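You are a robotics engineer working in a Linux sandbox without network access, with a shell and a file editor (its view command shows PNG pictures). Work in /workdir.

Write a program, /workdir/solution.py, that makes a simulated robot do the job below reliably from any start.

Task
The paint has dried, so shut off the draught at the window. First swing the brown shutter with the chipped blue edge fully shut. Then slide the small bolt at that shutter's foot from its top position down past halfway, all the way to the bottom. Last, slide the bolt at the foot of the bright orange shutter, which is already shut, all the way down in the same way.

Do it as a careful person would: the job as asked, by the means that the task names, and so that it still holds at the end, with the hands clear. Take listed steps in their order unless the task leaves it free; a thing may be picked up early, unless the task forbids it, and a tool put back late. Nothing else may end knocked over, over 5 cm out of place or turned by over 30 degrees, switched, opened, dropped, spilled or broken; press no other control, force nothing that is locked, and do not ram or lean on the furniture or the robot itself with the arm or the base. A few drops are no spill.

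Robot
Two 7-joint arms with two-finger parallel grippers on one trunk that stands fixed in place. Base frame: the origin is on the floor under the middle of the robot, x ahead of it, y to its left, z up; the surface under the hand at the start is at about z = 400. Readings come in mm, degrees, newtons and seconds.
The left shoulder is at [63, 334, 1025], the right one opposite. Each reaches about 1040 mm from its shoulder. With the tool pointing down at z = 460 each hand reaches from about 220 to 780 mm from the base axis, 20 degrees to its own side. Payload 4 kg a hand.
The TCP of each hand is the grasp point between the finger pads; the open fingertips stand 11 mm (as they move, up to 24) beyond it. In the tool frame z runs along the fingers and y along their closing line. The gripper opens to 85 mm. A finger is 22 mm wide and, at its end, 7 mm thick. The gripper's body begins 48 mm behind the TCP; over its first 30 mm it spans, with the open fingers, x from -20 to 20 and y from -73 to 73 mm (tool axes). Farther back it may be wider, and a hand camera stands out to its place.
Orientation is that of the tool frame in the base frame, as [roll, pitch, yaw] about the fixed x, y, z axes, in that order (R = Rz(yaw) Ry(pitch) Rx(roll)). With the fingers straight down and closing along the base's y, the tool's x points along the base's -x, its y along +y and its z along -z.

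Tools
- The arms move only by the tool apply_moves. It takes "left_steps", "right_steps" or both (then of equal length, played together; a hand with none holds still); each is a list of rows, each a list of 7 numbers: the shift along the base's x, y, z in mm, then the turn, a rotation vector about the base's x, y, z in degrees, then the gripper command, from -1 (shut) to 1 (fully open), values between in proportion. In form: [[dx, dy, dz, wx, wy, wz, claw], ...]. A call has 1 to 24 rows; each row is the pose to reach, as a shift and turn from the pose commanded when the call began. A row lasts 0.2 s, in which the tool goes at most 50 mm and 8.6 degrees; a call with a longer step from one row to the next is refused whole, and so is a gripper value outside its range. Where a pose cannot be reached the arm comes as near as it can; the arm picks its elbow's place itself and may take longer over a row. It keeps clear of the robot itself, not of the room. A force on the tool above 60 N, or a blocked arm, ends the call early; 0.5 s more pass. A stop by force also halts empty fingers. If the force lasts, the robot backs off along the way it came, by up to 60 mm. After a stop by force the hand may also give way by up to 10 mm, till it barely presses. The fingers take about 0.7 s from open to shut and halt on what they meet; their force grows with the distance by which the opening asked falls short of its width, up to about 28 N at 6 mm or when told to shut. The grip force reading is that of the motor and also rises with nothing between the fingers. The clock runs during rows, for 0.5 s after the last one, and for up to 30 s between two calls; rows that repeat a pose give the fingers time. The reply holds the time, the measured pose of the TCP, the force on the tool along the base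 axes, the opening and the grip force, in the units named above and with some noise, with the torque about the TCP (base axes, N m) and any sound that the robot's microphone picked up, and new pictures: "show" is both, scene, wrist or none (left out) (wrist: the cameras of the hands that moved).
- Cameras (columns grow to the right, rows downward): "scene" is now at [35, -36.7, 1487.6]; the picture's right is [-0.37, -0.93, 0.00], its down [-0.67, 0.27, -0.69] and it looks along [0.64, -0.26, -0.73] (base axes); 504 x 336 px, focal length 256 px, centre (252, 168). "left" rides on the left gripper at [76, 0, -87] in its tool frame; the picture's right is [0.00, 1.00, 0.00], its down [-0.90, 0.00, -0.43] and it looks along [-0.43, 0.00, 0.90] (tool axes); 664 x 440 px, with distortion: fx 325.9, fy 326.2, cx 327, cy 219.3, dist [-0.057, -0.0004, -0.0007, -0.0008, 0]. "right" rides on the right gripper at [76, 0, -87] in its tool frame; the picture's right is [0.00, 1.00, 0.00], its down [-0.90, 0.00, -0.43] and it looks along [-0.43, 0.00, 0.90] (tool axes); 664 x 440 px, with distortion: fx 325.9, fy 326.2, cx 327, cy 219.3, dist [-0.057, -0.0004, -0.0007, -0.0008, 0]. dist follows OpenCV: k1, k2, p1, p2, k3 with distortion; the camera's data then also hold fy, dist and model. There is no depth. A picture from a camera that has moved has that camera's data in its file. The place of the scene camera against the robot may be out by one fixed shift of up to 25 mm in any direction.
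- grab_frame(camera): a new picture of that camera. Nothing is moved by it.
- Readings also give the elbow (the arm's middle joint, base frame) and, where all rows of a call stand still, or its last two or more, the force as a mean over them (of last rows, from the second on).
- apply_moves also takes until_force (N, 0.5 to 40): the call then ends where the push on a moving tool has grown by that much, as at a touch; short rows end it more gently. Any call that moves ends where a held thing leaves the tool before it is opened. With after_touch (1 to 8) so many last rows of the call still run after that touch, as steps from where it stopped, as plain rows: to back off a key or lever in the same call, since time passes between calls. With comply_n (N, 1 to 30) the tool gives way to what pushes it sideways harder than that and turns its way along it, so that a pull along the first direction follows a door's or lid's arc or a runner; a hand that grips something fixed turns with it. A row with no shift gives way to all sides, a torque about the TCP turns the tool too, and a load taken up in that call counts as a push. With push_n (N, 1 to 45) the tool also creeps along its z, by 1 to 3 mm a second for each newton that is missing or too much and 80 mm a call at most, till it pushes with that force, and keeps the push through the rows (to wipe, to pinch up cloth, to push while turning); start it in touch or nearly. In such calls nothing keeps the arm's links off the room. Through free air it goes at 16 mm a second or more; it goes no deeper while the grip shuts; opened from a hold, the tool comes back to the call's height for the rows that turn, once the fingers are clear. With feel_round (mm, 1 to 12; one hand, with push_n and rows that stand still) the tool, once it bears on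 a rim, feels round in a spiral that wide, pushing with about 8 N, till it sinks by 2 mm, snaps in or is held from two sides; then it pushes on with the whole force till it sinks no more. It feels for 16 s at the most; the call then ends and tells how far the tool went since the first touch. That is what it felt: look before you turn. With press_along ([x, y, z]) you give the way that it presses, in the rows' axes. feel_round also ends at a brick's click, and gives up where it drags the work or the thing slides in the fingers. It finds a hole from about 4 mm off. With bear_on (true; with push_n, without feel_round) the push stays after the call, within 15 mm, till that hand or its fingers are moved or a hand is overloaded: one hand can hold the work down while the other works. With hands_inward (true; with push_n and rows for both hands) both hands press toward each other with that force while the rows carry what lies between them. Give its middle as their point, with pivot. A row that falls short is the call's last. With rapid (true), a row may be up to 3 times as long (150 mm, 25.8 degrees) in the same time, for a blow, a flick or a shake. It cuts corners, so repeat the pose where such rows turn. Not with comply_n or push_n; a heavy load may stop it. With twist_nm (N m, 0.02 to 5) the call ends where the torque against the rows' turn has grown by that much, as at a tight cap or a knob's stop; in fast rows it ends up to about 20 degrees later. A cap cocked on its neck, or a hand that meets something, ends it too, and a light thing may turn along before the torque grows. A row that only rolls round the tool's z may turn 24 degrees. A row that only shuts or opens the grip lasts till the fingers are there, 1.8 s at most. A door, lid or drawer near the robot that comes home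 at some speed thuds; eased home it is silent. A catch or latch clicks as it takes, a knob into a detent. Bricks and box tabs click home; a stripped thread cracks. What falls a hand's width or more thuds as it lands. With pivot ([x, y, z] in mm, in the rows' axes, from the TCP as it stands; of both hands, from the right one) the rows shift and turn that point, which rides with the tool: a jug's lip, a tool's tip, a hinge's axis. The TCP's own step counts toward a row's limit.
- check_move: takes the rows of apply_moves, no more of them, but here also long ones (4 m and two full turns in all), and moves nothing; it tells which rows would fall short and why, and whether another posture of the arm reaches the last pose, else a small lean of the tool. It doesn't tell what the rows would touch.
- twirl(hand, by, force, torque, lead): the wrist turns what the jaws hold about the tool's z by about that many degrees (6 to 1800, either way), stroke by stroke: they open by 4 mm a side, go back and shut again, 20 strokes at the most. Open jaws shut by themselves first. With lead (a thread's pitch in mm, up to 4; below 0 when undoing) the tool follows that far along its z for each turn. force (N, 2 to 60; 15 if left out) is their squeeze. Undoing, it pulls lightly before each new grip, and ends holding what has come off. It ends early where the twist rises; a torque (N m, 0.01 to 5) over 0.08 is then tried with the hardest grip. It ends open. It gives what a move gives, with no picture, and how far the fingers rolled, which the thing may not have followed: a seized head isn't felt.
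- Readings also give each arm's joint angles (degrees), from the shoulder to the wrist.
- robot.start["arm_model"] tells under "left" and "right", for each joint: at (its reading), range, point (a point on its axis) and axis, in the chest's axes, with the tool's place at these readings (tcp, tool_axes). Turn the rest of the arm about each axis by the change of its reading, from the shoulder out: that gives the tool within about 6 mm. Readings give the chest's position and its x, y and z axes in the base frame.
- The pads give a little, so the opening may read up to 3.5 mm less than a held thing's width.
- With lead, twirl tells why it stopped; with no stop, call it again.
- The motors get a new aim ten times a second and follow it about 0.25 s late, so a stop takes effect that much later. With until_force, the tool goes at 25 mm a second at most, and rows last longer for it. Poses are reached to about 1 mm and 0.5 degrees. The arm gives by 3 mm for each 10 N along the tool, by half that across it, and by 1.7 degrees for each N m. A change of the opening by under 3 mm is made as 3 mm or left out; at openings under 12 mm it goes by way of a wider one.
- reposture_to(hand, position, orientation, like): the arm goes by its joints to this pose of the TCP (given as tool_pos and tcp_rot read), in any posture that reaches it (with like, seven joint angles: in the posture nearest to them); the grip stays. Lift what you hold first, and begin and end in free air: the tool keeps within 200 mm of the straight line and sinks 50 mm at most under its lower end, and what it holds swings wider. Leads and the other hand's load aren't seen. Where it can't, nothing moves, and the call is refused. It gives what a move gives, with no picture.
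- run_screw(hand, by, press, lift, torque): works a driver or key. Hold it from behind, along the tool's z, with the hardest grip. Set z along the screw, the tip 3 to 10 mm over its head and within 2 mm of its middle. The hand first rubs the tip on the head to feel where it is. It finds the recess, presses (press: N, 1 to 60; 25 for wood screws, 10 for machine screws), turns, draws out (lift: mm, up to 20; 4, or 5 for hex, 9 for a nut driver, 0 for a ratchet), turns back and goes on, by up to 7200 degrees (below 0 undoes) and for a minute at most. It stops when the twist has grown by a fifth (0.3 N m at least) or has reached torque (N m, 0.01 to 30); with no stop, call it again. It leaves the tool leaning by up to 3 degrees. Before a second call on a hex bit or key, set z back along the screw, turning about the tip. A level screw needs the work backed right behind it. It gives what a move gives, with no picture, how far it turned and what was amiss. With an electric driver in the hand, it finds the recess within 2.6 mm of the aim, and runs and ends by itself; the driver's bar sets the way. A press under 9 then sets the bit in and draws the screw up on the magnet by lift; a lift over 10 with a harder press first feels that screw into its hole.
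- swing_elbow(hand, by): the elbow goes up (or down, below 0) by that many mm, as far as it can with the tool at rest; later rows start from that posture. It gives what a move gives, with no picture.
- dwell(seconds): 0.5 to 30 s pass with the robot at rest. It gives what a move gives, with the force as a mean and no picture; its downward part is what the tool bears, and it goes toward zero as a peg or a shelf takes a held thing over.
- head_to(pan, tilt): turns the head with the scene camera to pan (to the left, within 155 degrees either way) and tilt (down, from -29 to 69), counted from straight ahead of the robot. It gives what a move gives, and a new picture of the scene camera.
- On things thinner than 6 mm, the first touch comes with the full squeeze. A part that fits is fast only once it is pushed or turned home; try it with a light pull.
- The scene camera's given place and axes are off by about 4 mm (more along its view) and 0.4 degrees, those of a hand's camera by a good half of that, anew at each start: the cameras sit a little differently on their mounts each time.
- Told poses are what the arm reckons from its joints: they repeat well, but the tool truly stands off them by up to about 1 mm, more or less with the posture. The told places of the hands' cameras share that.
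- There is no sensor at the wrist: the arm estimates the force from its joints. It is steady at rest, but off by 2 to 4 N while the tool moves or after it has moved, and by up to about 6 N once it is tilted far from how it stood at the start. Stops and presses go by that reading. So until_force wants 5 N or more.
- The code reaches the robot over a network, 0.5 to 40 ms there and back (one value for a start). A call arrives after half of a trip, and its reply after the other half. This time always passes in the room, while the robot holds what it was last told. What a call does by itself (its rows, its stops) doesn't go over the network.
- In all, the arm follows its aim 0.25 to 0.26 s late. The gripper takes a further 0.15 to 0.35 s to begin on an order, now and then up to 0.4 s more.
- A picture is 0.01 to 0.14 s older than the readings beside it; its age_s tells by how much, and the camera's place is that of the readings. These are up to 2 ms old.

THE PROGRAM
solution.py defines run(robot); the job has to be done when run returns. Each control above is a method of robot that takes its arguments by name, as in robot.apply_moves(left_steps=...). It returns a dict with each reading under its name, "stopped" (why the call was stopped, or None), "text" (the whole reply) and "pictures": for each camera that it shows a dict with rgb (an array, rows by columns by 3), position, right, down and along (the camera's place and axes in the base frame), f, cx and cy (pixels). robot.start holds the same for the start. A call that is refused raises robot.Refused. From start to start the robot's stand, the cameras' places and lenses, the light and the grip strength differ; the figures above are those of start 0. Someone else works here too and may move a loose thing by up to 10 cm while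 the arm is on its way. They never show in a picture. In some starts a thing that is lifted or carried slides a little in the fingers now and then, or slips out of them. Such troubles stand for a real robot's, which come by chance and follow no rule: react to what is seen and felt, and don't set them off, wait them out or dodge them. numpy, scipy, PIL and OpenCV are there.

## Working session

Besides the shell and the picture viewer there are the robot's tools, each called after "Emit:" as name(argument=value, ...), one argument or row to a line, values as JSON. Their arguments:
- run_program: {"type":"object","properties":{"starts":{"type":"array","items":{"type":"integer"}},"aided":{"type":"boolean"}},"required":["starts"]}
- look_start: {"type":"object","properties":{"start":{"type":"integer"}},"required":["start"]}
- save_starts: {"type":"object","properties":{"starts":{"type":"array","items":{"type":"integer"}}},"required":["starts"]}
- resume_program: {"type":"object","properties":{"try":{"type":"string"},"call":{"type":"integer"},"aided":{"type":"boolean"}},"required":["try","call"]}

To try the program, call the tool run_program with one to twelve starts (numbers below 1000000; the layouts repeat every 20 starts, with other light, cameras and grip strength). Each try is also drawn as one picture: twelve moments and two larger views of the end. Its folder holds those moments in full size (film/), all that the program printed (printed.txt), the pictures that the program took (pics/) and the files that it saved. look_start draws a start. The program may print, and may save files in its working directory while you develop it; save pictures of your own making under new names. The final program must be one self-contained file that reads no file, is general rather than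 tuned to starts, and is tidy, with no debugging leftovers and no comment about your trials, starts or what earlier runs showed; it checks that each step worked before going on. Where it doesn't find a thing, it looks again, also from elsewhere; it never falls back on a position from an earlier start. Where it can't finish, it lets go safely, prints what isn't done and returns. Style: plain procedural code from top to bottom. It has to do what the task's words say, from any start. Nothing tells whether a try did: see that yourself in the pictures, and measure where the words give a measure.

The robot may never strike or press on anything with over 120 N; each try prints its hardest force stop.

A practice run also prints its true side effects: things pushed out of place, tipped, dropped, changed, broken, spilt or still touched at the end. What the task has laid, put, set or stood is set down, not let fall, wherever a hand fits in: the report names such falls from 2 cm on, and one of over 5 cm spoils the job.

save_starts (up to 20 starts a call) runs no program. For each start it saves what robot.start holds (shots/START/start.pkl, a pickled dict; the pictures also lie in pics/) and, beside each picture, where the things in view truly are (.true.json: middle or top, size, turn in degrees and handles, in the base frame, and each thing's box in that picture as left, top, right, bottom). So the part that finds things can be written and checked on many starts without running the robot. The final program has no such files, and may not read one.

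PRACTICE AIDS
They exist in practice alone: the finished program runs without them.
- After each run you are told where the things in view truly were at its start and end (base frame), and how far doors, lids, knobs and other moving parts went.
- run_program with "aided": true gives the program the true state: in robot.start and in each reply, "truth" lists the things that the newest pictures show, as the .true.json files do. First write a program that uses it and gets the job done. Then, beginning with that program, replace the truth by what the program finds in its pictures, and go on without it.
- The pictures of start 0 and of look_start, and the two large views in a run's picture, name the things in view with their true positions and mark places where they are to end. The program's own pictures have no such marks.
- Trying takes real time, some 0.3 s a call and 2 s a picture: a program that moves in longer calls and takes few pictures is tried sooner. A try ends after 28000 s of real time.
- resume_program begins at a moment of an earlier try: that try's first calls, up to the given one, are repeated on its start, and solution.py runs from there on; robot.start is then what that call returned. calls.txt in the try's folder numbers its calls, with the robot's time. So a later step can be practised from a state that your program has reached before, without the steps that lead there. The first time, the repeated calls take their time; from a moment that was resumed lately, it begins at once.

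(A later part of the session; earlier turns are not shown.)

View /workdir/m0.png

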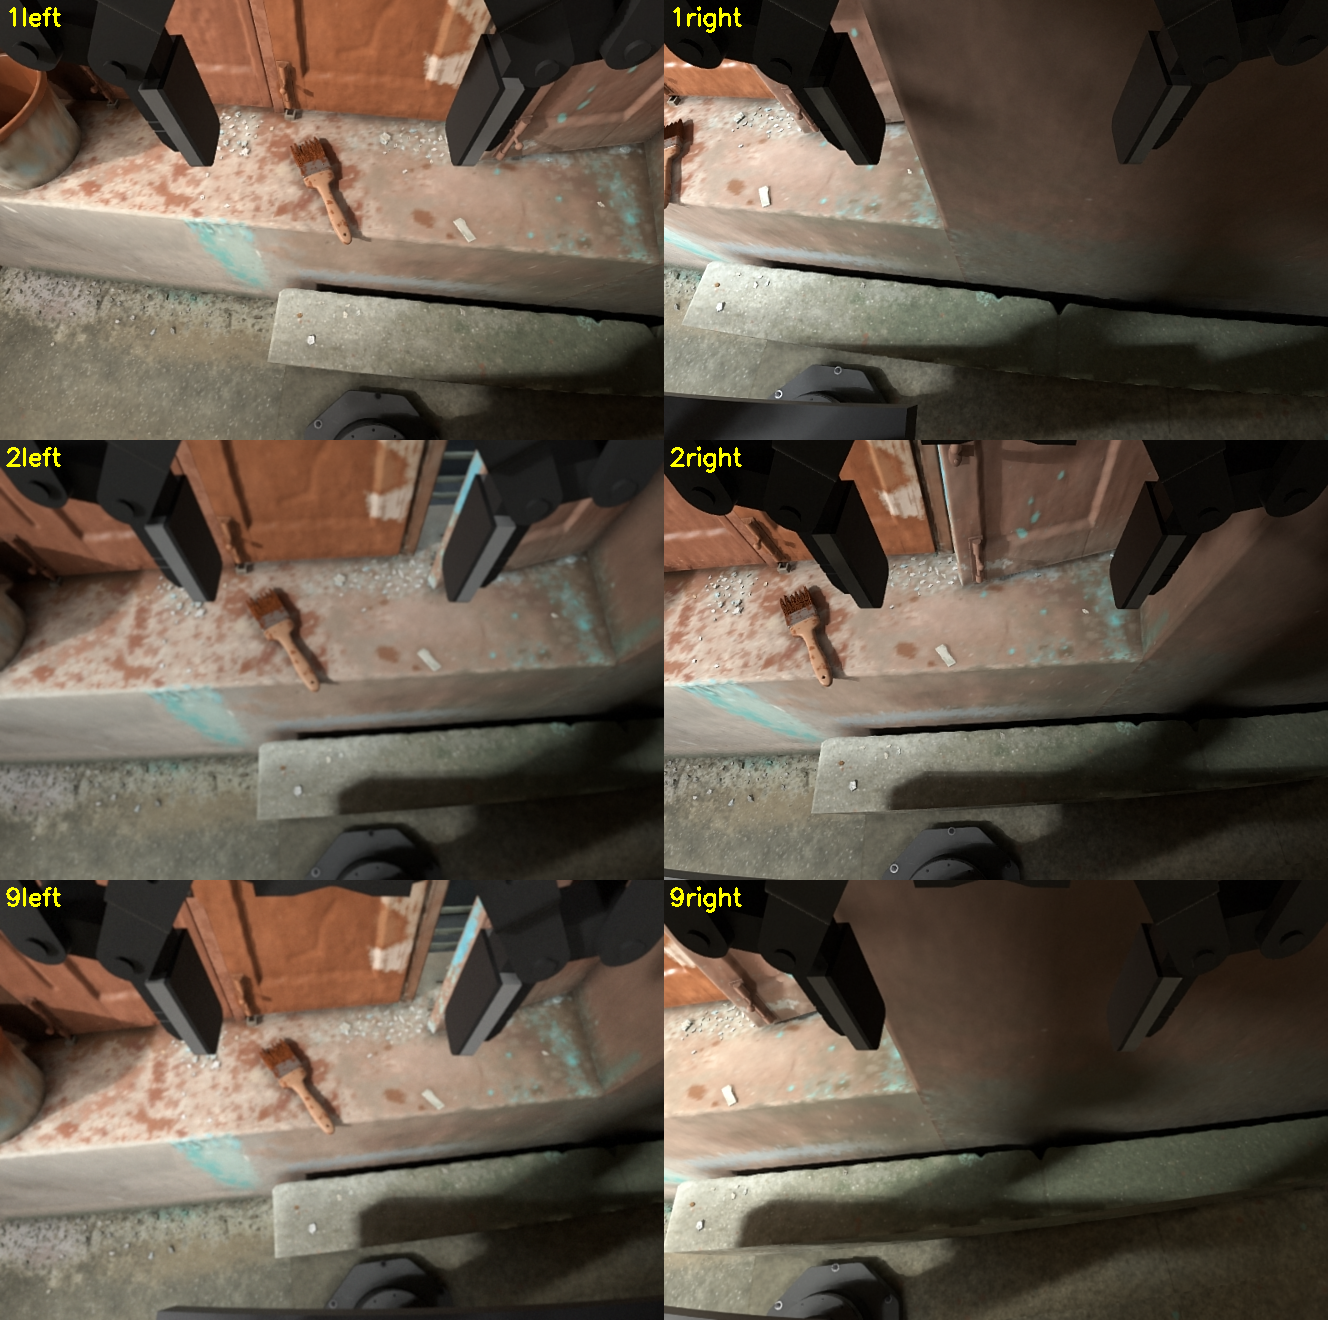

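View /workdir/m1.png

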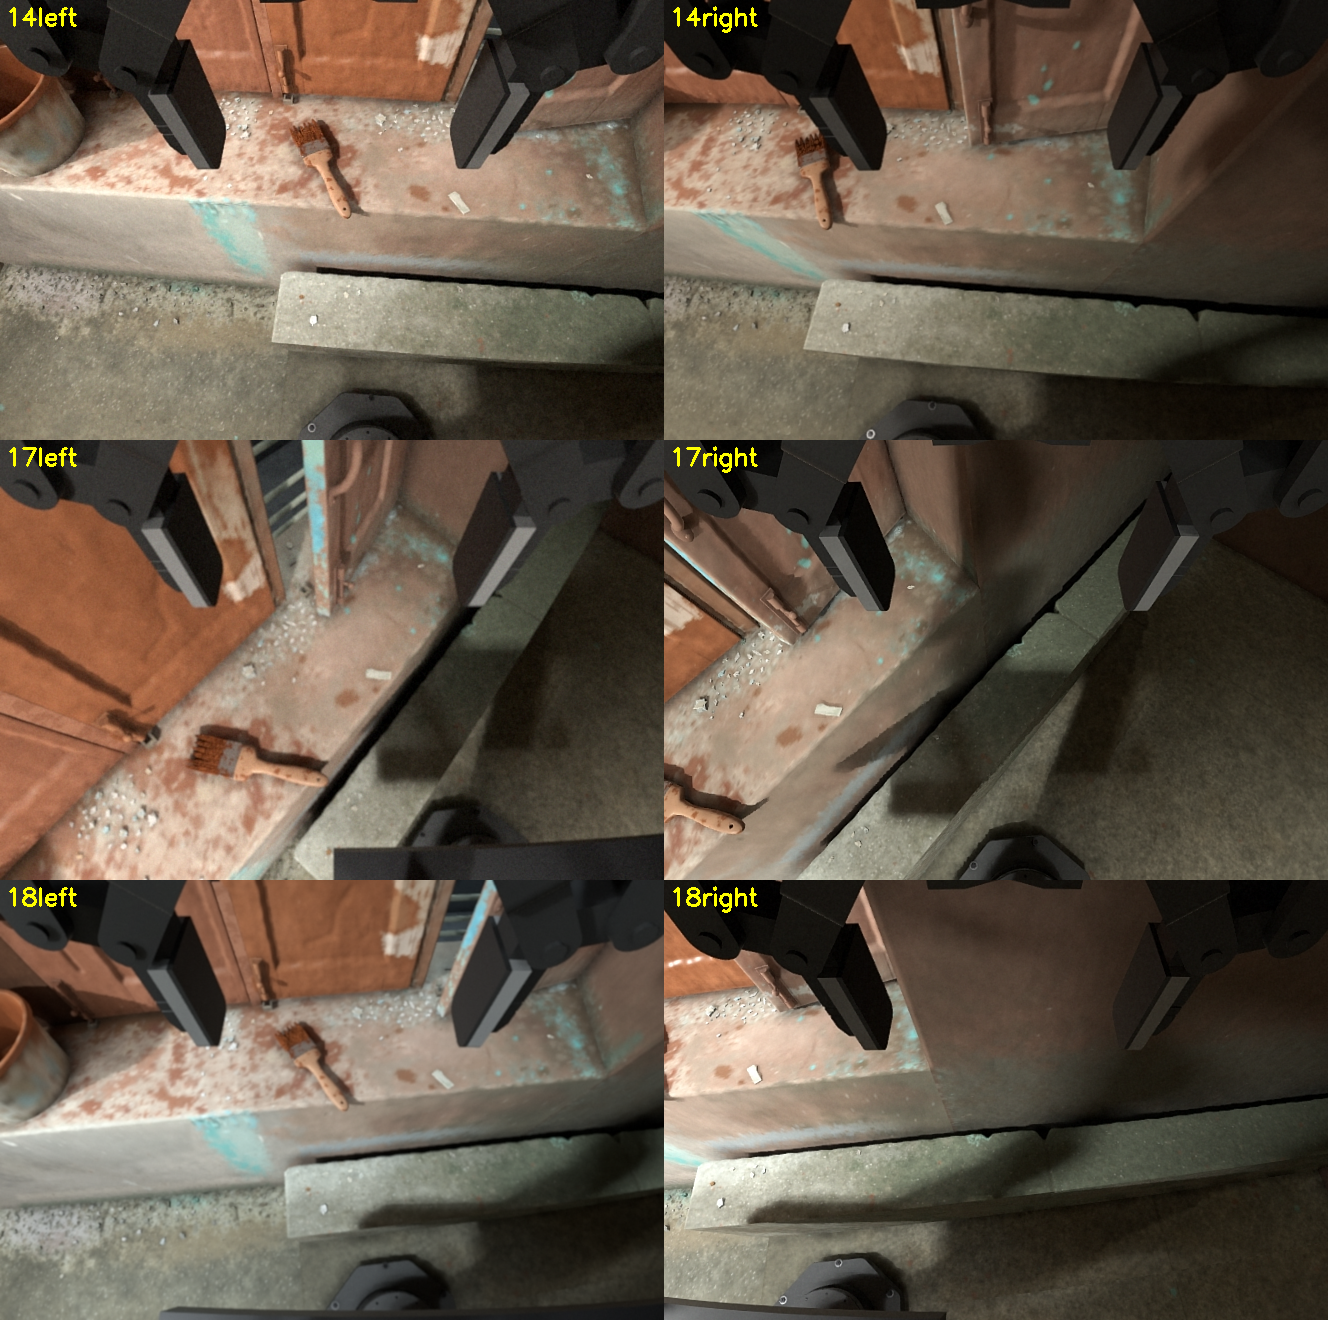

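```bash
mkdir -p /workdir/dev; cd /workdir; cat > dev/lib.py <<'EOF'
import numpy as np, pickle
from scipy.spatial.transform import Rotation as Rot
np.set_printoptions(precision=1,suppress=True,linewidth=200)
S={}
def note(r):
    S['r']=r
    return r
def pose(hand):
    r=S['r']
    return np.array(r[hand+'_tool_pos'],float), Rot.from_euler('xyz',r[hand+'_tcp_rot'],degrees=True)
def tool(yaw,down,roll=0):
    # fingers point along heading yaw, 'down' degrees below level; camera below for roll=0
    base=Rot.from_matrix(np.diag([-1.,1,-1]))
    return Rot.from_euler('z',yaw,degrees=True)*Rot.from_euler('y',-(90-down),degrees=True)*base*Rot.from_euler('z',roll,degrees=True)
def move(robot,hand,p,R=None,grip=1,step=40,**kw):
    p0,R0=pose(hand)
    R=R0 if R is None else R
    d=np.array(p,float)-p0; w=(R*R0.inv()).as_rotvec(degrees=True)
    n=max(1,int(np.ceil(max(np.linalg.norm(d)/step,np.linalg.norm(w)/8))))
    done=0
    while done<n:
        k=min(24,n-done)
        rows=[[*map(float,d*(i+1)/n),*map(float,w*(i+1)/n),grip] for i in range(k)]
        r=note(robot.apply_moves(**{hand+'_steps':rows},**kw))
        done+=k
        if r['stopped']: break
    q,Q=pose(hand)
    print(hand,'to',np.array(p,float),'at',q,'rot err %.1f'%np.degrees((Q*R.inv()).magnitude()),'F',r[hand+'_ft_force'],'J',r[hand+'_joint angles'],'elb',r[hand+'_elbow'],r['stopped'])
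    return r
PICS=[]
def snap(robot,cam,tag=''):
    r=robot.grab_frame(camera=cam)
    p=r['pictures'][cam]; p['tag']=tag; p['cam']=cam
    PICS.append(p)
    return p
def truth(r):
    t=r['truth']
    if isinstance(t,dict):
        if 'things' in t: t=t['things']
        else: t=[x for v in t.values() for x in (v['things'] if isinstance(v,dict) else v)]
    return {x['name']:x for x in t}
def frame(r):
    T=truth(r)
    P=np.array(T['brown shutter']['pivot']);P[2]=0
    O=np.array(T['orange shutter foot bolt']['handles'][0])
    v=O-P; yaw=np.degrees(np.arctan2(v[1],v[0]))-90-3.3
    Rw=Rot.from_euler('z',yaw,degrees=True)
    return yaw,(lambda x,y,z:P+Rw.apply([x,y,z]))
EOF
cat > dev/e1.py <<'EOF'
def run(robot):
    note(robot.start)
    print(robot.start['truth'])
    yaw,W=frame(robot.start)
    print(yaw)
    move(robot,'left',W(-350,774,1000),tool(yaw,50)); snap(robot,'left')
    move(robot,'left',W(-200,774,900),tool(yaw,45)); snap(robot,'left')
    move(robot,'left',W(-110,774,860),tool(yaw,50)); snap(robot,'left')
    move(robot,'left',W(-110,830,860),tool(yaw-40,50)); snap(robot,'left')
    move(robot,'left',W(-110,720,860),tool(yaw+40,50)); snap(robot,'left')
    move(robot,'left',W(-350,774,1000),tool(yaw,50))
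    move(robot,'right',W(-400,340,1000),tool(yaw,50)); snap(robot,'right')
    move(robot,'right',W(-280,330,900),tool(yaw,45)); snap(robot,'right')
    move(robot,'right',W(-195,320,860),tool(yaw+14,50)); snap(robot,'right')
    move(robot,'right',W(-200,380,860),tool(yaw-30,50)); snap(robot,'right')
    move(robot,'right',W(-185,275,860),tool(yaw+45,50)); snap(robot,'right')
    snap(robot,'scene')
    print(S['r']['text'])
    pickle.dump(PICS,open('pics.pkl','wb'))
EOF
cat dev/lib.py dev/e1.py > solution.py
```

```text
(no output)
```

Emit:
run_program(
  starts=[0],
  aided=true,
)

```text
start 0: the program ran to its end; ended at 26 s after 22 calls; force stops 0; side effects: none; picture: runs/003_start0/film.png
truly, at the start (base frame, mm): brown shutter middle [768.0, -421.0, 1291.0], turned to 14.3 degrees (shut 0.0, open 72.0); brown shutter foot bolt middle [709.0, -251.0, 803.0], slid to 0.0 (shut 25.0, open 0.0); orange shutter foot bolt middle [824.0, 178.0, 803.0], slid to 0.0 (shut 25.0, open 0.0)
truly, at the end (base frame, mm): brown shutter middle [768.0, -421.0, 1291.0], turned to 14.3 degrees (shut 0.0, open 72.0); brown shutter foot bolt middle [709.0, -251.0, 803.0], slid to 0.0 (shut 25.0, open 0.0); orange shutter foot bolt middle [824.0, 178.0, 803.0], slid to 0.0 (shut 25.0, open 0.0); plaster chip middle [736.0, -375.0, 722.0], turned -94.0 degrees; wood sliver middle [567.0, -172.0, 721.0], turned -150.0 degrees; plaster chip middle [737.0, -190.0, 722.0], turned -94.0 degrees; plaster chip middle [734.0, -145.0, 722.0], turned -64.0 degrees; plaster chip middle [717.0, -123.0, 721.0], turned 4.0 degrees; plaster chip middle [747.0, -130.0, 722.0], turned -74.0 degrees; plaster chip middle [730.0, -118.0, 722.0], turned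 -76.0 degrees; plaster chip middle [767.0, -135.0, 721.0], turned -21.0 degrees; plaster chip middle [770.0, -110.0, 722.0], turned -94.0 degrees; plaster chip middle [745.0, -94.0, 721.0], turned 56.0 degrees; plaster chip middle [800.0, -132.0, 722.0], turned -44.0 degrees; plaster chip middle [690.0, -66.0, 722.0], turned -54.0 degrees; plaster chip middle [796.0, -90.0, 722.0], turned -84.0 degrees
truly, parts that move: brown shutter turns from 0 (shut) to 72 (open) degrees: 14.3 at the start, 14.3 to 14.3 on the way, 14.3 at the end; brown shutter foot bolt slides from 25 (shut) to 0 (open) mm: 0 at the start, 0 to 0 on the way, 0 at the end; orange shutter foot bolt slides from 25 (shut) to 0 (open) mm: 0 at the start, 0 to 0 on the way, 0 at the end; bristles turns from 0 (shut) to 28 (open) degrees: 0.2 at the start, 0.2 to 0.2 on the way, 0.2 at the end
5.3, 126.5, 49.9, 17.0, 114.4] elb [92.1, 318.1, 1444.1] None
left to [652.  189.4 900. ] at [652.4 188.8 900. ] rot err 0.5 F [0.8, -0.5, -1.5] J [54.2, 41.1, 52.8, 116.1, 57.9, -21.2, 97.4] elb [230.1, 107.0, 1338.8] None
left to [741.8 183.5 860. ] at [741.3 184.4 859.5] rot err 0.1 F [0.8, -1.3, -0.3] J [38.0, 48.1, 37.7, 95.2, 96.4, -16.4, 60.4] elb [312.9, 140.9, 1303.1] None
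left to [745.4 239.4 860. ] at [745.8 238.7 860.4] rot err 0.1 F [-0.1, -0.3, 0.8] J [8.3, 49.0, 23.2, 85.1, 103.4, -46.5, 103.4] elb [377.0, 289.9, 1298.9] None
left to [738.2 129.6 860. ] at [737.9 130.5 859.9] rot err 0.5 F [0.1, 0.1, 0.7] J [62.0, 80.6, 89.7, 70.2, 119.5, -58.0, -33.7] elb [265.8, -32.1, 1086.9] None
left to [ 502.3  199.2 1000. ] at [ 502.7  198.5 1001.1] rot err 0.1 F [0.7, 0.0, -0.1] J [99.0, 20.6, 93.1, 128.0, 128.4, -18.3, 35.2] elb [47.9, 176.1, 1416.0] None
right to [ 424.1 -230.6 1000. ] at [ 424.7 -231.1 1000.2] rot err 0.2 F [1.9, -1.3, 2.2] J [69.6, -7.0, 32.6, 137.1, 63.7, 31.7, 88.9] elb [49.0, -377.1, 1443.1] None
right to [ 543.1 -248.4  900. ] at [ 542.9 -247.8  899.7] rot err 0.3 F [1.5, -1.9, 0.5] J [25.1, 23.3, 6.4, 135.1, 143.5, 24.6, 15.4] elb [212.9, -264.1, 1410.9] None
right to [ 627.3 -264.   860. ] at [ 627.4 -263.6  860.8] rot err 0.2 F [1.1, -0.8, 0.8] J [-7.0, 34.4, -16.1, 119.4, 161.2, 13.6, 27.2] elb [294.1, -365.1, 1373.1] None
right to [ 626.2 -203.8  860. ] at [ 626.  -203.8  859.7] rot err 0.2 F [1.2, -0.4, 1.1] J [72.3, 67.0, 79.3, 103.4, 118.8, -35.7, -12.3] elb [188.2, 37.8, 1183.0] None
right to [ 634.3 -309.5  860. ] at [ 633.5 -309.9  859.1] rot err 0.3 F [2.9, -0.9, 0.6] J [-42.4, 47.1, -43.1, 106.3, 165.7, -11.9, 70.8] elb [281.0, -541.0, 1315.0] None
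time: 26.2
left_tool_pos: [502.9, 198.6, 1001.1]
left_tcp_rot: [179.9, 40.1, 176.2]
left_ft_force: [1.4, -1.5, 0.2]
left_moment: [0.14, 0.12, 0.17]
left_grip_width: 85.1
left_grip_force: 0.0
left_joint angles: [98.9, 20.6, 93.0, 128.0, 128.3, -18.2, 35.2]
left_elbow: [48.2, 176.0, 1416.1]
right_tool_pos: [633.5, -309.9, 859.1]
right_tcp_rot: [179.8, 40.1, -139.1]
right_ft_force: [2.9, -0.9, 0.6]
right_moment: [-0.07, 0.4, -0.01]
right_grip_width: 85.1
right_grip_force: 0.1
right_joint angles: [-42.4, 47.1, -43.1, 106.3, 165.7, -11.9, 70.8]
right_elbow: [281.0, -541.0, 1315.0]
right joints allow a turn about the tool's z of: [300.0, -110.0]
chest position: [-0.2, -0.1, 1024.8]
chest axes: [[1.0, 0.0, 0.0], [0.0, 1.0, 0.0], [0.0, 0.0, 1.0]]
head pan, tilt: [-22.0, 46.6]
```

```bash
cd /workdir; ls -R runs/003_start0 | head -60; head -c 3000 runs/003_start0/printed.txt; cat runs/003_start0/calls.txt | head -30; python3 -c "
import pickle,numpy as np,cv2,glob
P=pickle.load(open(glob.glob('runs/003_start0/**/pics.pkl',recursive=True)[0],'rb'))
ims=[p['rgb'][::-1,::-1,::-1] for p in P if p['cam']!='scene']
cv2.imwrite('m0.png',np.vstack([np.hstack(ims[0:2]),np.hstack(ims[2:4]),np.hstack([ims[4],ims[5]])]))
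cv2.imwrite('m1.png',np.vstack([np.hstack(ims[6:8]),np.hstack(ims[8:10])]))
"
```

```text
runs/003_start0:
calls.txt
film
film.png
pics
pics.pkl
printed.txt
solution.py

runs/003_start0/film:
00_0s.png
01_6s.png
02_6s.png
03_11s.png
04_11s.png
05_16s.png
06_16s.png
07_22s.png
08_22s.png
09_26s.png
10_26s.png
11_26s.png

runs/003_start0/pics:
000_left.json
000_left.png
000_right.json
000_right.png
000_scene.json
000_scene.png
002_left.json
002_left.png
004_left.json
004_left.png
007_left.json
007_left.png
009_left.json
009_left.png
012_left.json
012_left.png
016_right.json
016_right.png
018_right.json
018_right.png
020_right.json
020_right.png
023_right.json
023_right.png
025_right.json
025_right.png
026_scene.json
026_scene.png
[{'name': 'brown shutter', 'centre': [768.0, -421.0, 1291.0], 'handles': [[685.0, -238.0, 1074.0]], 'moves': 'turns', 'axis': [0.0, 0.0, 1.0], 'pivot': [801.0, -596.0, 1200.0], 'now': 14.3, 'shut_open': [0.0, 72.0]}, {'name': 'brown shutter foot bolt', 'centre': [709.0, -251.0, 803.0], 'handles': [[692.0, -254.0, 812.0]], 'moves': 'slides', 'axis': [0.0, 0.0, -1.0], 'now': 0.0, 'shut_open': [25.0, 0.0]}, {'name': 'orange shutter foot bolt', 'centre': [824.0, 178.0, 803.0], 'handles': [[807.0, 179.0, 812.0]], 'moves': 'slides', 'axis': [0.0, 0.0, -1.0], 'now': 0.0, 'shut_open': [25.0, 0.0]}]
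-3.743571366434142
left to [ 502.3  199.2 1000. ] at [ 502.3  199.4 1000.1] rot err 0.3 F [-0.8, 0.9, 0.8] J [30.2, 4.5, 5.3, 126.5, 49.9, 17.0, 114.4] elb [92.1, 318.1, 1444.1] None
left to [652.  189.4 900. ] at [652.4 188.8 900. ] rot err 0.5 F [0.8, -0.5, -1.5] J [54.2, 41.1, 52.8, 116.1, 57.9, -21.2, 97.4] elb [230.1, 107.0, 1338.8] None
left to [741.8 183.5 860. ] at [741.3 184.4 859.5] rot err 0.1 F [0.8, -1.3, -0.3] J [38.0, 48.1, 37.7, 95.2, 96.4, -16.4, 60.4] elb [312.9, 140.9, 1303.1] None
left to [745.4 239.4 860. ] at [745.8 238.7 860.4] rot err 0.1 F [-0.1, -0.3, 0.8] J [8.3, 49.0, 23.2, 85.1, 103.4, -46.5, 103.4] elb [377.0, 289.9, 1298.9] None
left to [738.2 129.6 860. ] at [737.9 130.5 859.9] rot err 0.5 F [0.1, 0.1, 0.7] J [62.0, 80.6, 89.7, 70.2, 119.5, -58.0, -33.7] elb [265.8, -32.1, 1086.9] None
left to [ 502.3  199.2 1000. ] at [ 502.7  198.5 1001.1] rot err 0.1 F [0.7, 0.0, -0.1] J [99.0, 20.6, 93.1, 128.0, 128.4, -18.3, 35.2] elb [47.9, 176.1, 1416.0] None
right to [ 424.1 -230.6 1000. ] at [ 424.7 -231.1 1000.2] rot err 0.2 F [1.9, -1.3, 2.2] J [69.6, -7.0, 32.6, 137.1, 63.7, 31.7, 88.9] elb [49.0, -377.1, 1443.1] None
right to [ 543.1 -248.4  900. ] at [ 542.9 -247.8  899.7] rot err 0.3 F [1.5, -1.9, 0.5] J [25.1, 23.3, 6.4, 135.1, 143.5, 24.6, 15.4] elb [212.9, -264.1, 1410.9] None
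right to [ 627.3 -264.   860. ] at [ 627.4 -263.6  860.8] rot err 0.2 F [1.1, -0.8, 0.8] J [-7.0, 34.4, -16.1, 119.4, 161.2, 13.6, 27.2] elb [294.1, -365.1, 1373.1] None
right to [ 626.2 -203.8  860. ] at [ 626.  -203.8  859.7] rot err 0.2 F [1.2, -0.4, 1.1] J [72.3, 67.0, 79.3, 103.4, 118.8, -35.7, -12.3] elb [188.2, 37.8, 1183.0] None
right to [ 634.3 -309.5  860. ] at [ 633.5 -309.9  859.1] rot err 0.3 F [2.9, -0.9, 0.6] J [-42.4, 47.1, -43.1, 106.3, 165.7, -11.9, 70.8] elb [281.0, -541.0, 1315.0] None
time: 26.2
left_tool_pos: [502.9, 198.6, 1001.1]
left_tcp_rot: [179.9, 40.1, 176.2]
left_ft_force: [1.4, -1.5, 0.2]
left_moment: [0.14, 0.12, 0.17]
left_grip_width: 85.1
left_grip_force: 0.0
left_joint angles: [98.9, 20.6, 93.0, 128.0, 128.3, -18.2, 35.2]
left_elbow: [48.2, 176.0, 1416.1]
right_tool_pos: [633.5, -309.9, 859.1]
right_tcp_rot: [179.8, 40.1, -139.1]
right_ft_force: [2.9, -0.9, 0.6]
right_moment: [-0.07, 0.4, -0.01]
right_grip_width: 85.1
right_grip_force: 0.1
right_joint angles: [-42.4, 47.1, -43.1, 106.3, 165.7, -11.9, 70.8]
right_elbow: [1 2.4 s apply_moves
2 2.4 s grab_frame
3 4.3 s apply_moves
4 4.3 s grab_frame
5 5.7 s apply_moves
6 5.7 s grab_frame
7 7.6 s apply_moves
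8 7.6 s grab_frame
9 11.1 s apply_moves
10 11.1 s grab_frame
11 14.0 s apply_moves
12 16.1 s apply_moves
13 16.1 s grab_frame
14 18.7 s apply_moves
15 18.7 s grab_frame
16 19.8 s apply_moves
17 19.8 s grab_frame
18 22.2 s apply_moves
19 22.3 s grab_frame
20 26.2 s apply_moves
21 26.2 s grab_frame
22 26.2 s grab_frame
```

View /workdir/m0.png

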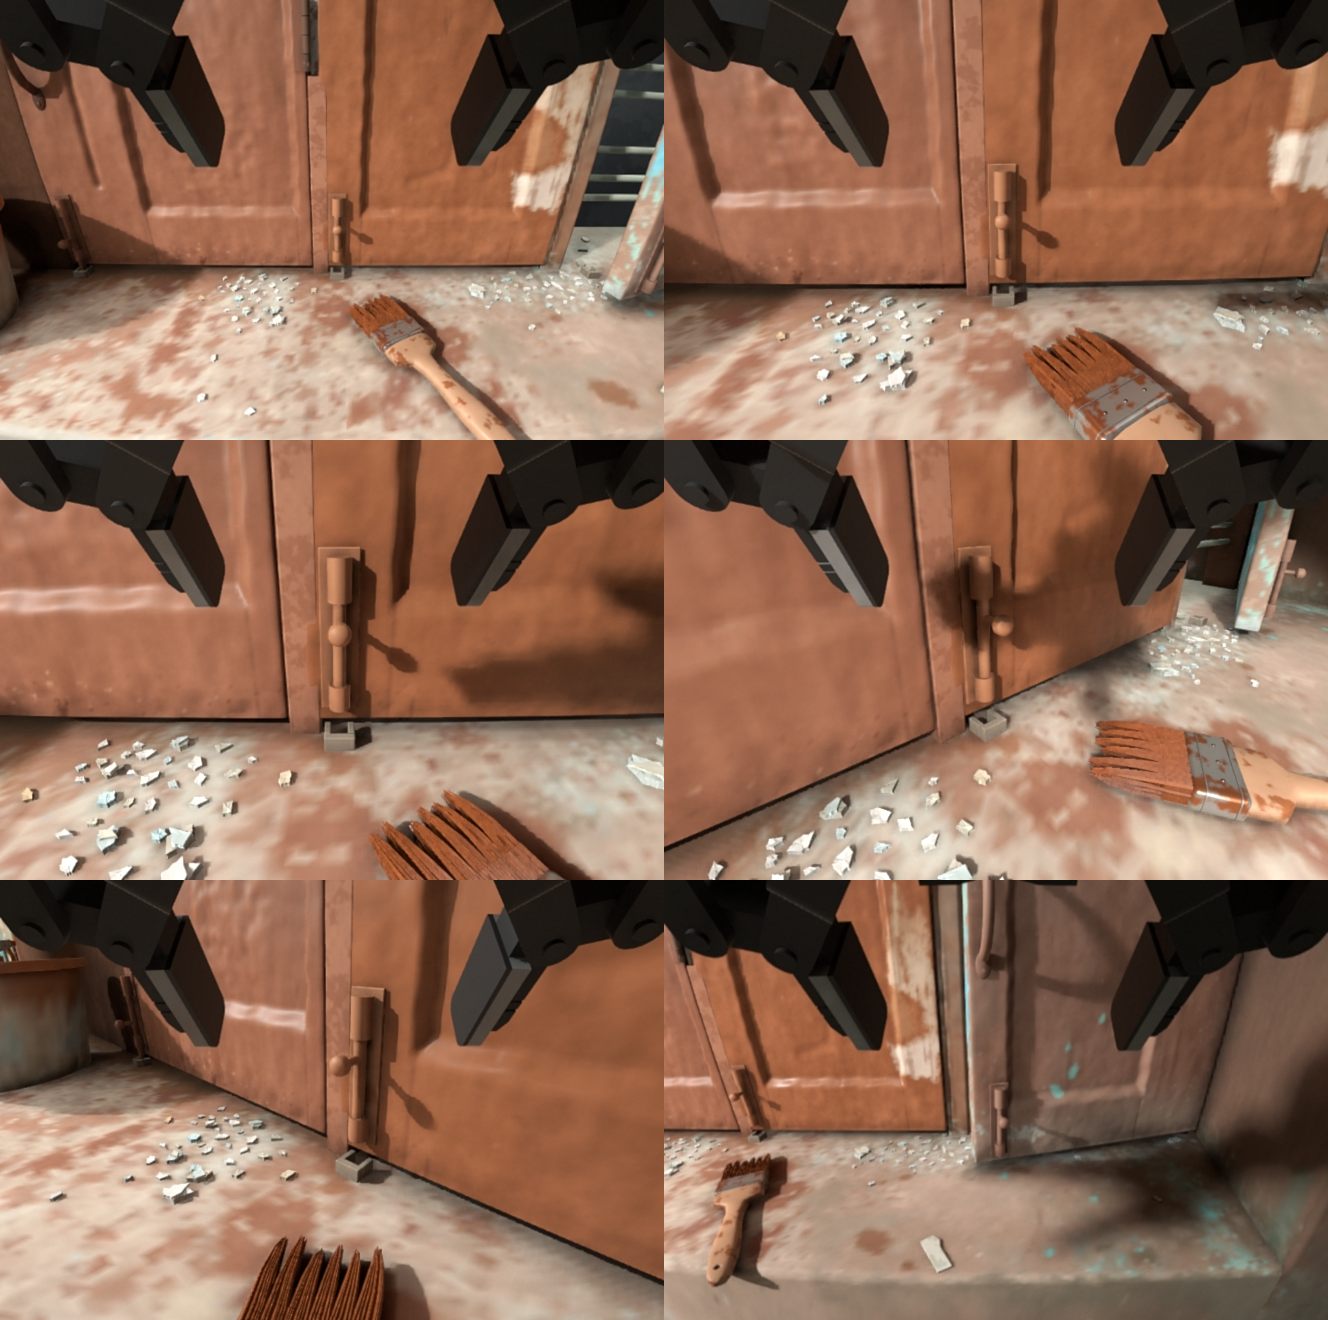

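View /workdir/m1.png

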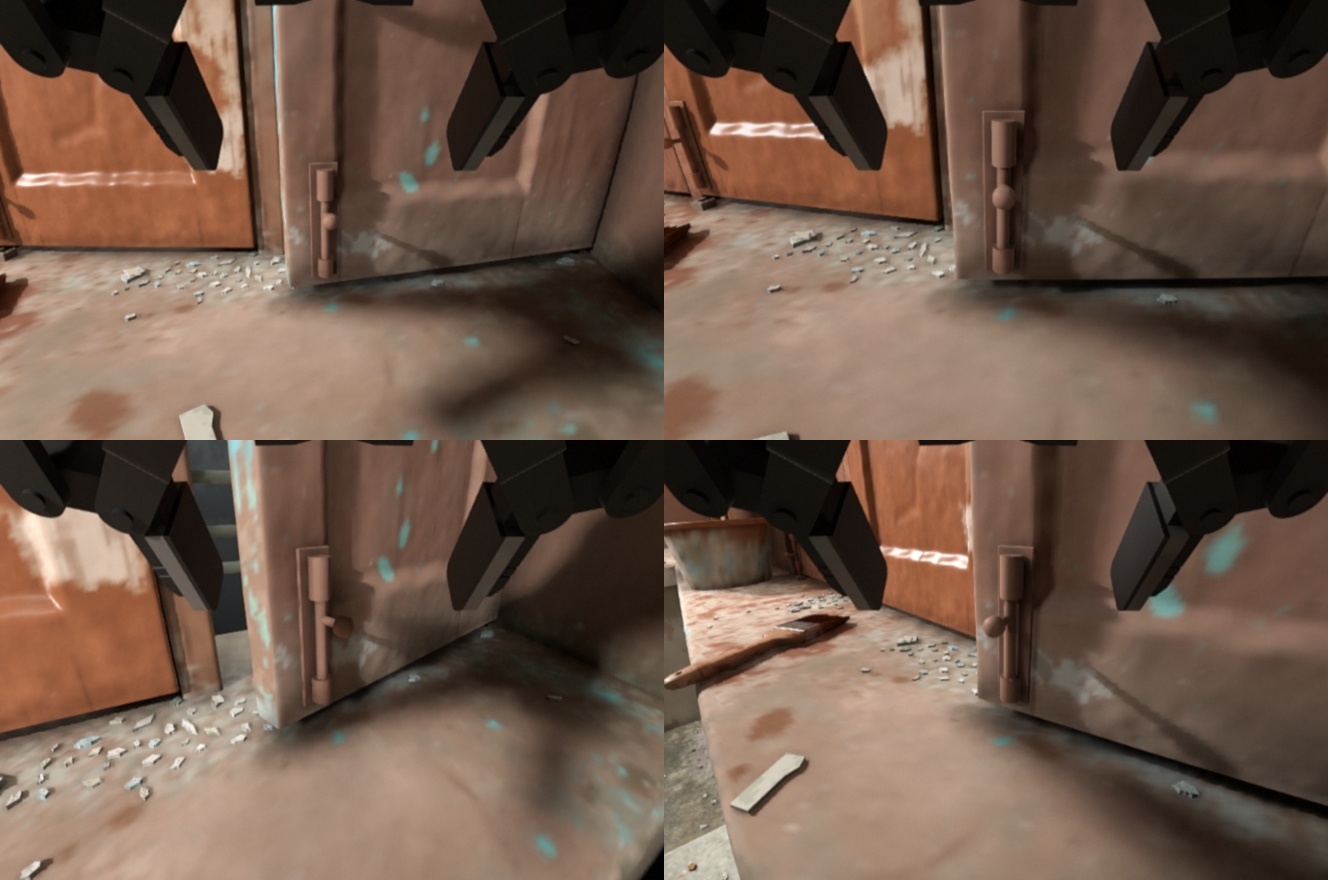

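View /workdir/runs/003_start0/film.png

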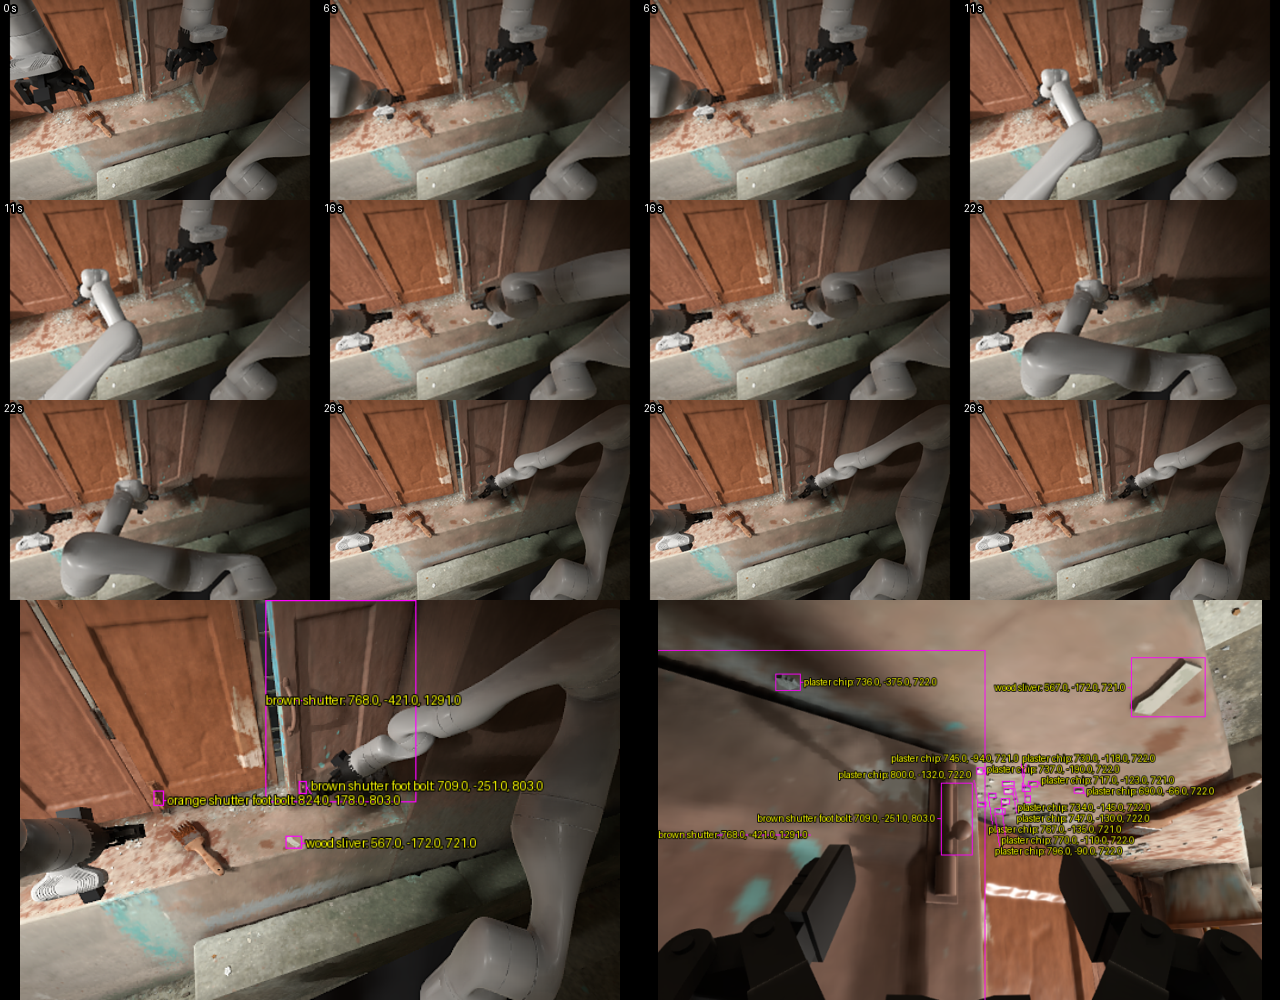

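```bash
cd /workdir; cat > dev/e2.py <<'EOF'
def run(robot):
    note(robot.start)
    yaw,W=frame(robot.start)
    Rw=Rot.from_euler('z',yaw,degrees=True)
    P=W(0,0,0)
    def inW(v): return Rw.inv().apply(v)
    def st(hand,p,R):
        p0,R0=pose(hand)
        d=np.array(p)-p0; w=(R*R0.inv()).as_rotvec(degrees=True)
        row=[*map(float,d),*map(float,w),-1]
        r=note(robot.apply_moves(**{hand+'_steps':[row]*3}))
        q,Q=pose(hand); tip=q+Q.apply([0,0,24])
        T=truth(r) if r.get('truth') else {}
        print(' tip',inW(tip-P),'F',inW(r[hand+'_ft_force']),r['stopped'],[ (k[:6]+k[-4:],t['now']) for k,t in T.items() if 'now' in t],[l for l in r['text'].split('\n') if 'sound' in l or 'heard' in l or 'micro' in l])
        return inW(r[hand+'_ft_force'])
    R=tool(yaw,55); tipv=R.apply([0,0,24])
    move(robot,'right',W(-300,280,950),R,grip=-1)
    move(robot,'right',W(-120,280,850)-tipv,R,grip=-1); snap(robot,'right')
    for x in np.arange(-110,10,4.):
        F=st('right',W(x,280,850)-tipv,R)
        if F[0]<-30: break
    snap(robot,'right')
    move(robot,'right',W(-110,356,850)-tipv,R,grip=-1); snap(robot,'right')
    for hand,y in (('right',356),('left',774)):
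        if hand=='left':
            move(robot,'left',W(-300,774,950),R,grip=-1)
            move(robot,hand,W(-110,y,850)-tipv,R,grip=-1); snap(robot,hand)
        c=np.array([-45-8*np.cos(np.radians(55)),y,812+8*np.sin(np.radians(55))])
        move(robot,hand,W(*(c+[0,0,8]))-tipv,R,grip=-1); snap(robot,hand)
        for dz in np.arange(6,-40,-2.):
            F=st(hand,W(*(c+[0,0,dz]))-tipv,R)
            if F[2]>35: break
        snap(robot,hand)
        move(robot,hand,W(-110,y,850)-tipv,R,grip=-1); snap(robot,hand)
        move(robot,hand,W(-300,y,950)-tipv,R,grip=-1); snap(robot,hand)
    print(S['r']['text'])
    pickle.dump(PICS,open('pics.pkl','wb'))
EOF
cat dev/lib.py dev/e2.py > solution.py
```

```text
(no output)
```

Emit:
run_program(
  starts=[0],
  aided=true,
)

```text
start 0: the program ran to its end; ended at 101 s after 96 calls; force stops 0; side effects: none; picture: runs/004_start0/film.png
truly, at the start (base frame, mm): brown shutter middle [768.0, -421.0, 1291.0], turned to 14.3 degrees (shut 0.0, open 72.0); brown shutter foot bolt middle [709.0, -251.0, 803.0], slid to 0.0 (shut 25.0, open 0.0); orange shutter foot bolt middle [824.0, 178.0, 803.0], slid to 0.0 (shut 25.0, open 0.0)
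truly, at the end (base frame, mm): brown shutter middle [813.0, -418.0, 1291.0], turned to -0.0 degrees (shut 0.0, open 72.0); brown shutter foot bolt middle [797.0, -239.0, 778.0], slid to 25.0 (shut 25.0, open 0.0); orange shutter foot bolt middle [824.0, 178.0, 778.0], slid to 25.0 (shut 25.0, open 0.0); wood sliver middle [567.0, -172.0, 721.0], turned -150.0 degrees; plaster chip middle [600.0, 277.0, 722.0], turned -94.0 degrees; wide paint brush middle [620.0, 84.0, 728.0], turned 24.0 degrees; plaster chip middle [617.0, 329.0, 722.0], turned 56.0 degrees; plaster chip middle [667.0, 331.0, 722.0], turned 16.0 degrees; bristles middle [729.0, 134.0, 729.0], turned to 0.2 degrees (shut 0.0, open 28.0); plaster chip middle [726.0, 263.0, 725.0], turned 6.0 degrees; plaster chip middle [724.0, 261.0, 722.0], turned -64.0 degrees; plaster chip middle [729.0, 291.0, 722.0], turned -74.0 degrees; plaster chip middle [748.0, 268.0, 725.0], turned 46.0 degrees; plaster chip middle [747.0, 268.0, 722.0], turned -24.0 degrees; plaster chip middle [737.0, -190.0, 722.0], turned -94.0 degrees; plaster chip middle [751.0, 281.0, 722.0], turned -94.0 degrees
truly, parts that move: brown shutter turns from 0 (shut) to 72 (open) degrees: 14.3 at the start, 0 to 14.3 on the way, -0 at the end; brown shutter foot bolt slides from 25 (shut) to 0 (open) mm: 0 at the start, 0 to 25 on the way, 25 at the end; orange shutter foot bolt slides from 25 (shut) to 0 (open) mm: 0 at the start, 0 to 25 on the way, 25 at the end; bristles turns from 0 (shut) to 28 (open) degrees: 0.2 at the start, 0.2 to 0.2 on the way, 0.2 at the end
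99.1] F [-2.9 -1.3 11.2] None [('brown tter', -0.0), ('brown bolt', 25.0), ('orangebolt', 16.5), ('bristltles', 0.2)] []
 tip [-49.6 774.1 796.8] F [-2.3 -0.7  9.7] None [('brown tter', -0.0), ('brown bolt', 25.0), ('orangebolt', 18.8), ('bristltles', 0.2)] []
 tip [-49.6 773.8 794.7] F [-2.7 -1.3 10.2] None [('brown tter', -0.0), ('brown bolt', 25.0), ('orangebolt', 21.1), ('bristltles', 0.2)] []
 tip [-49.3 773.7 792.7] F [-2.5 -1.6 10.2] None [('brown tter', -0.0), ('brown bolt', 25.0), ('orangebolt', 23.2), ('bristltles', 0.2)] []
 tip [-49.2 774.  790.5] F [-3.5 -1.6  9.8] None [('brown tter', -0.0), ('brown bolt', 25.0), ('orangebolt', 25.0), ('bristltles', 0.2)] []
 tip [-49.2 774.  790.5] F [-4.3 -1.3 11.8] None [('brown tter', -0.0), ('brown bolt', 25.0), ('orangebolt', 25.0), ('bristltles', 0.2)] []
 tip [-49.2 774.  790.5] F [-5.7 -1.1 15.9] None [('brown tter', -0.0), ('brown bolt', 25.0), ('orangebolt', 25.0), ('bristltles', 0.2)] []
 tip [-49.2 774.  790.4] F [-10.   -0.9  22.6] None [('brown tter', -0.0), ('brown bolt', 25.0), ('orangebolt', 25.0), ('bristltles', 0.2)] []
 tip [-49.1 774.  790.4] F [-13.3   0.3  32.4] None [('brown tter', -0.0), ('brown bolt', 25.0), ('orangebolt', 25.0), ('bristltles', 0.2)] []
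 tip [-49.  774.  790.3] F [-20.4   0.8  43.4] None [('brown tter', -0.0), ('brown bolt', 25.0), ('orangebolt', 25.0), ('bristltles', 0.2)] []
left to [728.  184.4 869.7] at [725.3 186.4 831.5] rot err 2.6 F [0.4, 0.1, -2.3] J [15.9, 45.5, 1.3, 90.8, 25.7, 13.2, 145.2] elb [349.9, 252.9, 1320.0] None
left to [538.4 196.8 969.7] at [538.5 197.2 969.2] rot err 0.4 F [1.0, 0.4, 0.4] J [29.7, 12.7, 10.0, 119.7, 26.7, 15.9, 139.6] elb [144.1, 288.1, 1435.0] None
time: 101.0
left_tool_pos: [538.5, 197.2, 969.2]
left_tcp_rot: [-179.8, 34.7, 176.2]
left_ft_force: [1.0, 0.4, 0.4]
left_moment: [-0.18, 0.13, 0.03]
left_grip_width: 0.0
left_grip_force: 22.8
left_joint angles: [29.7, 12.7, 10.0, 119.7, 26.7, 15.9, 139.6]
left_elbow: [144.1, 288.1, 1435.0]
right_tool_pos: [511.3, -219.9, 969.8]
right_tcp_rot: [179.6, 34.8, 176.3]
right_ft_force: [0.8, -0.5, 1.0]
right_moment: [-0.07, 0.17, -0.36]
right_grip_width: 0.0
right_grip_force: 21.5
right_joint angles: [147.9, -17.0, 116.6, 125.1, 69.3, 33.6, 94.3]
right_elbow: [167.8, -380.0, 1429.0]
left joints allow a turn about the tool's z of: [70.0, -360.0]
chest position: [-0.0, -0.2, 1024.8]
chest axes: [[1.0, 0.0, 0.0001], [0.0, 1.0, 0.0001], [-0.0001, -0.0001, 1.0]]
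head pan, tilt: [-22.0, 46.6]
```

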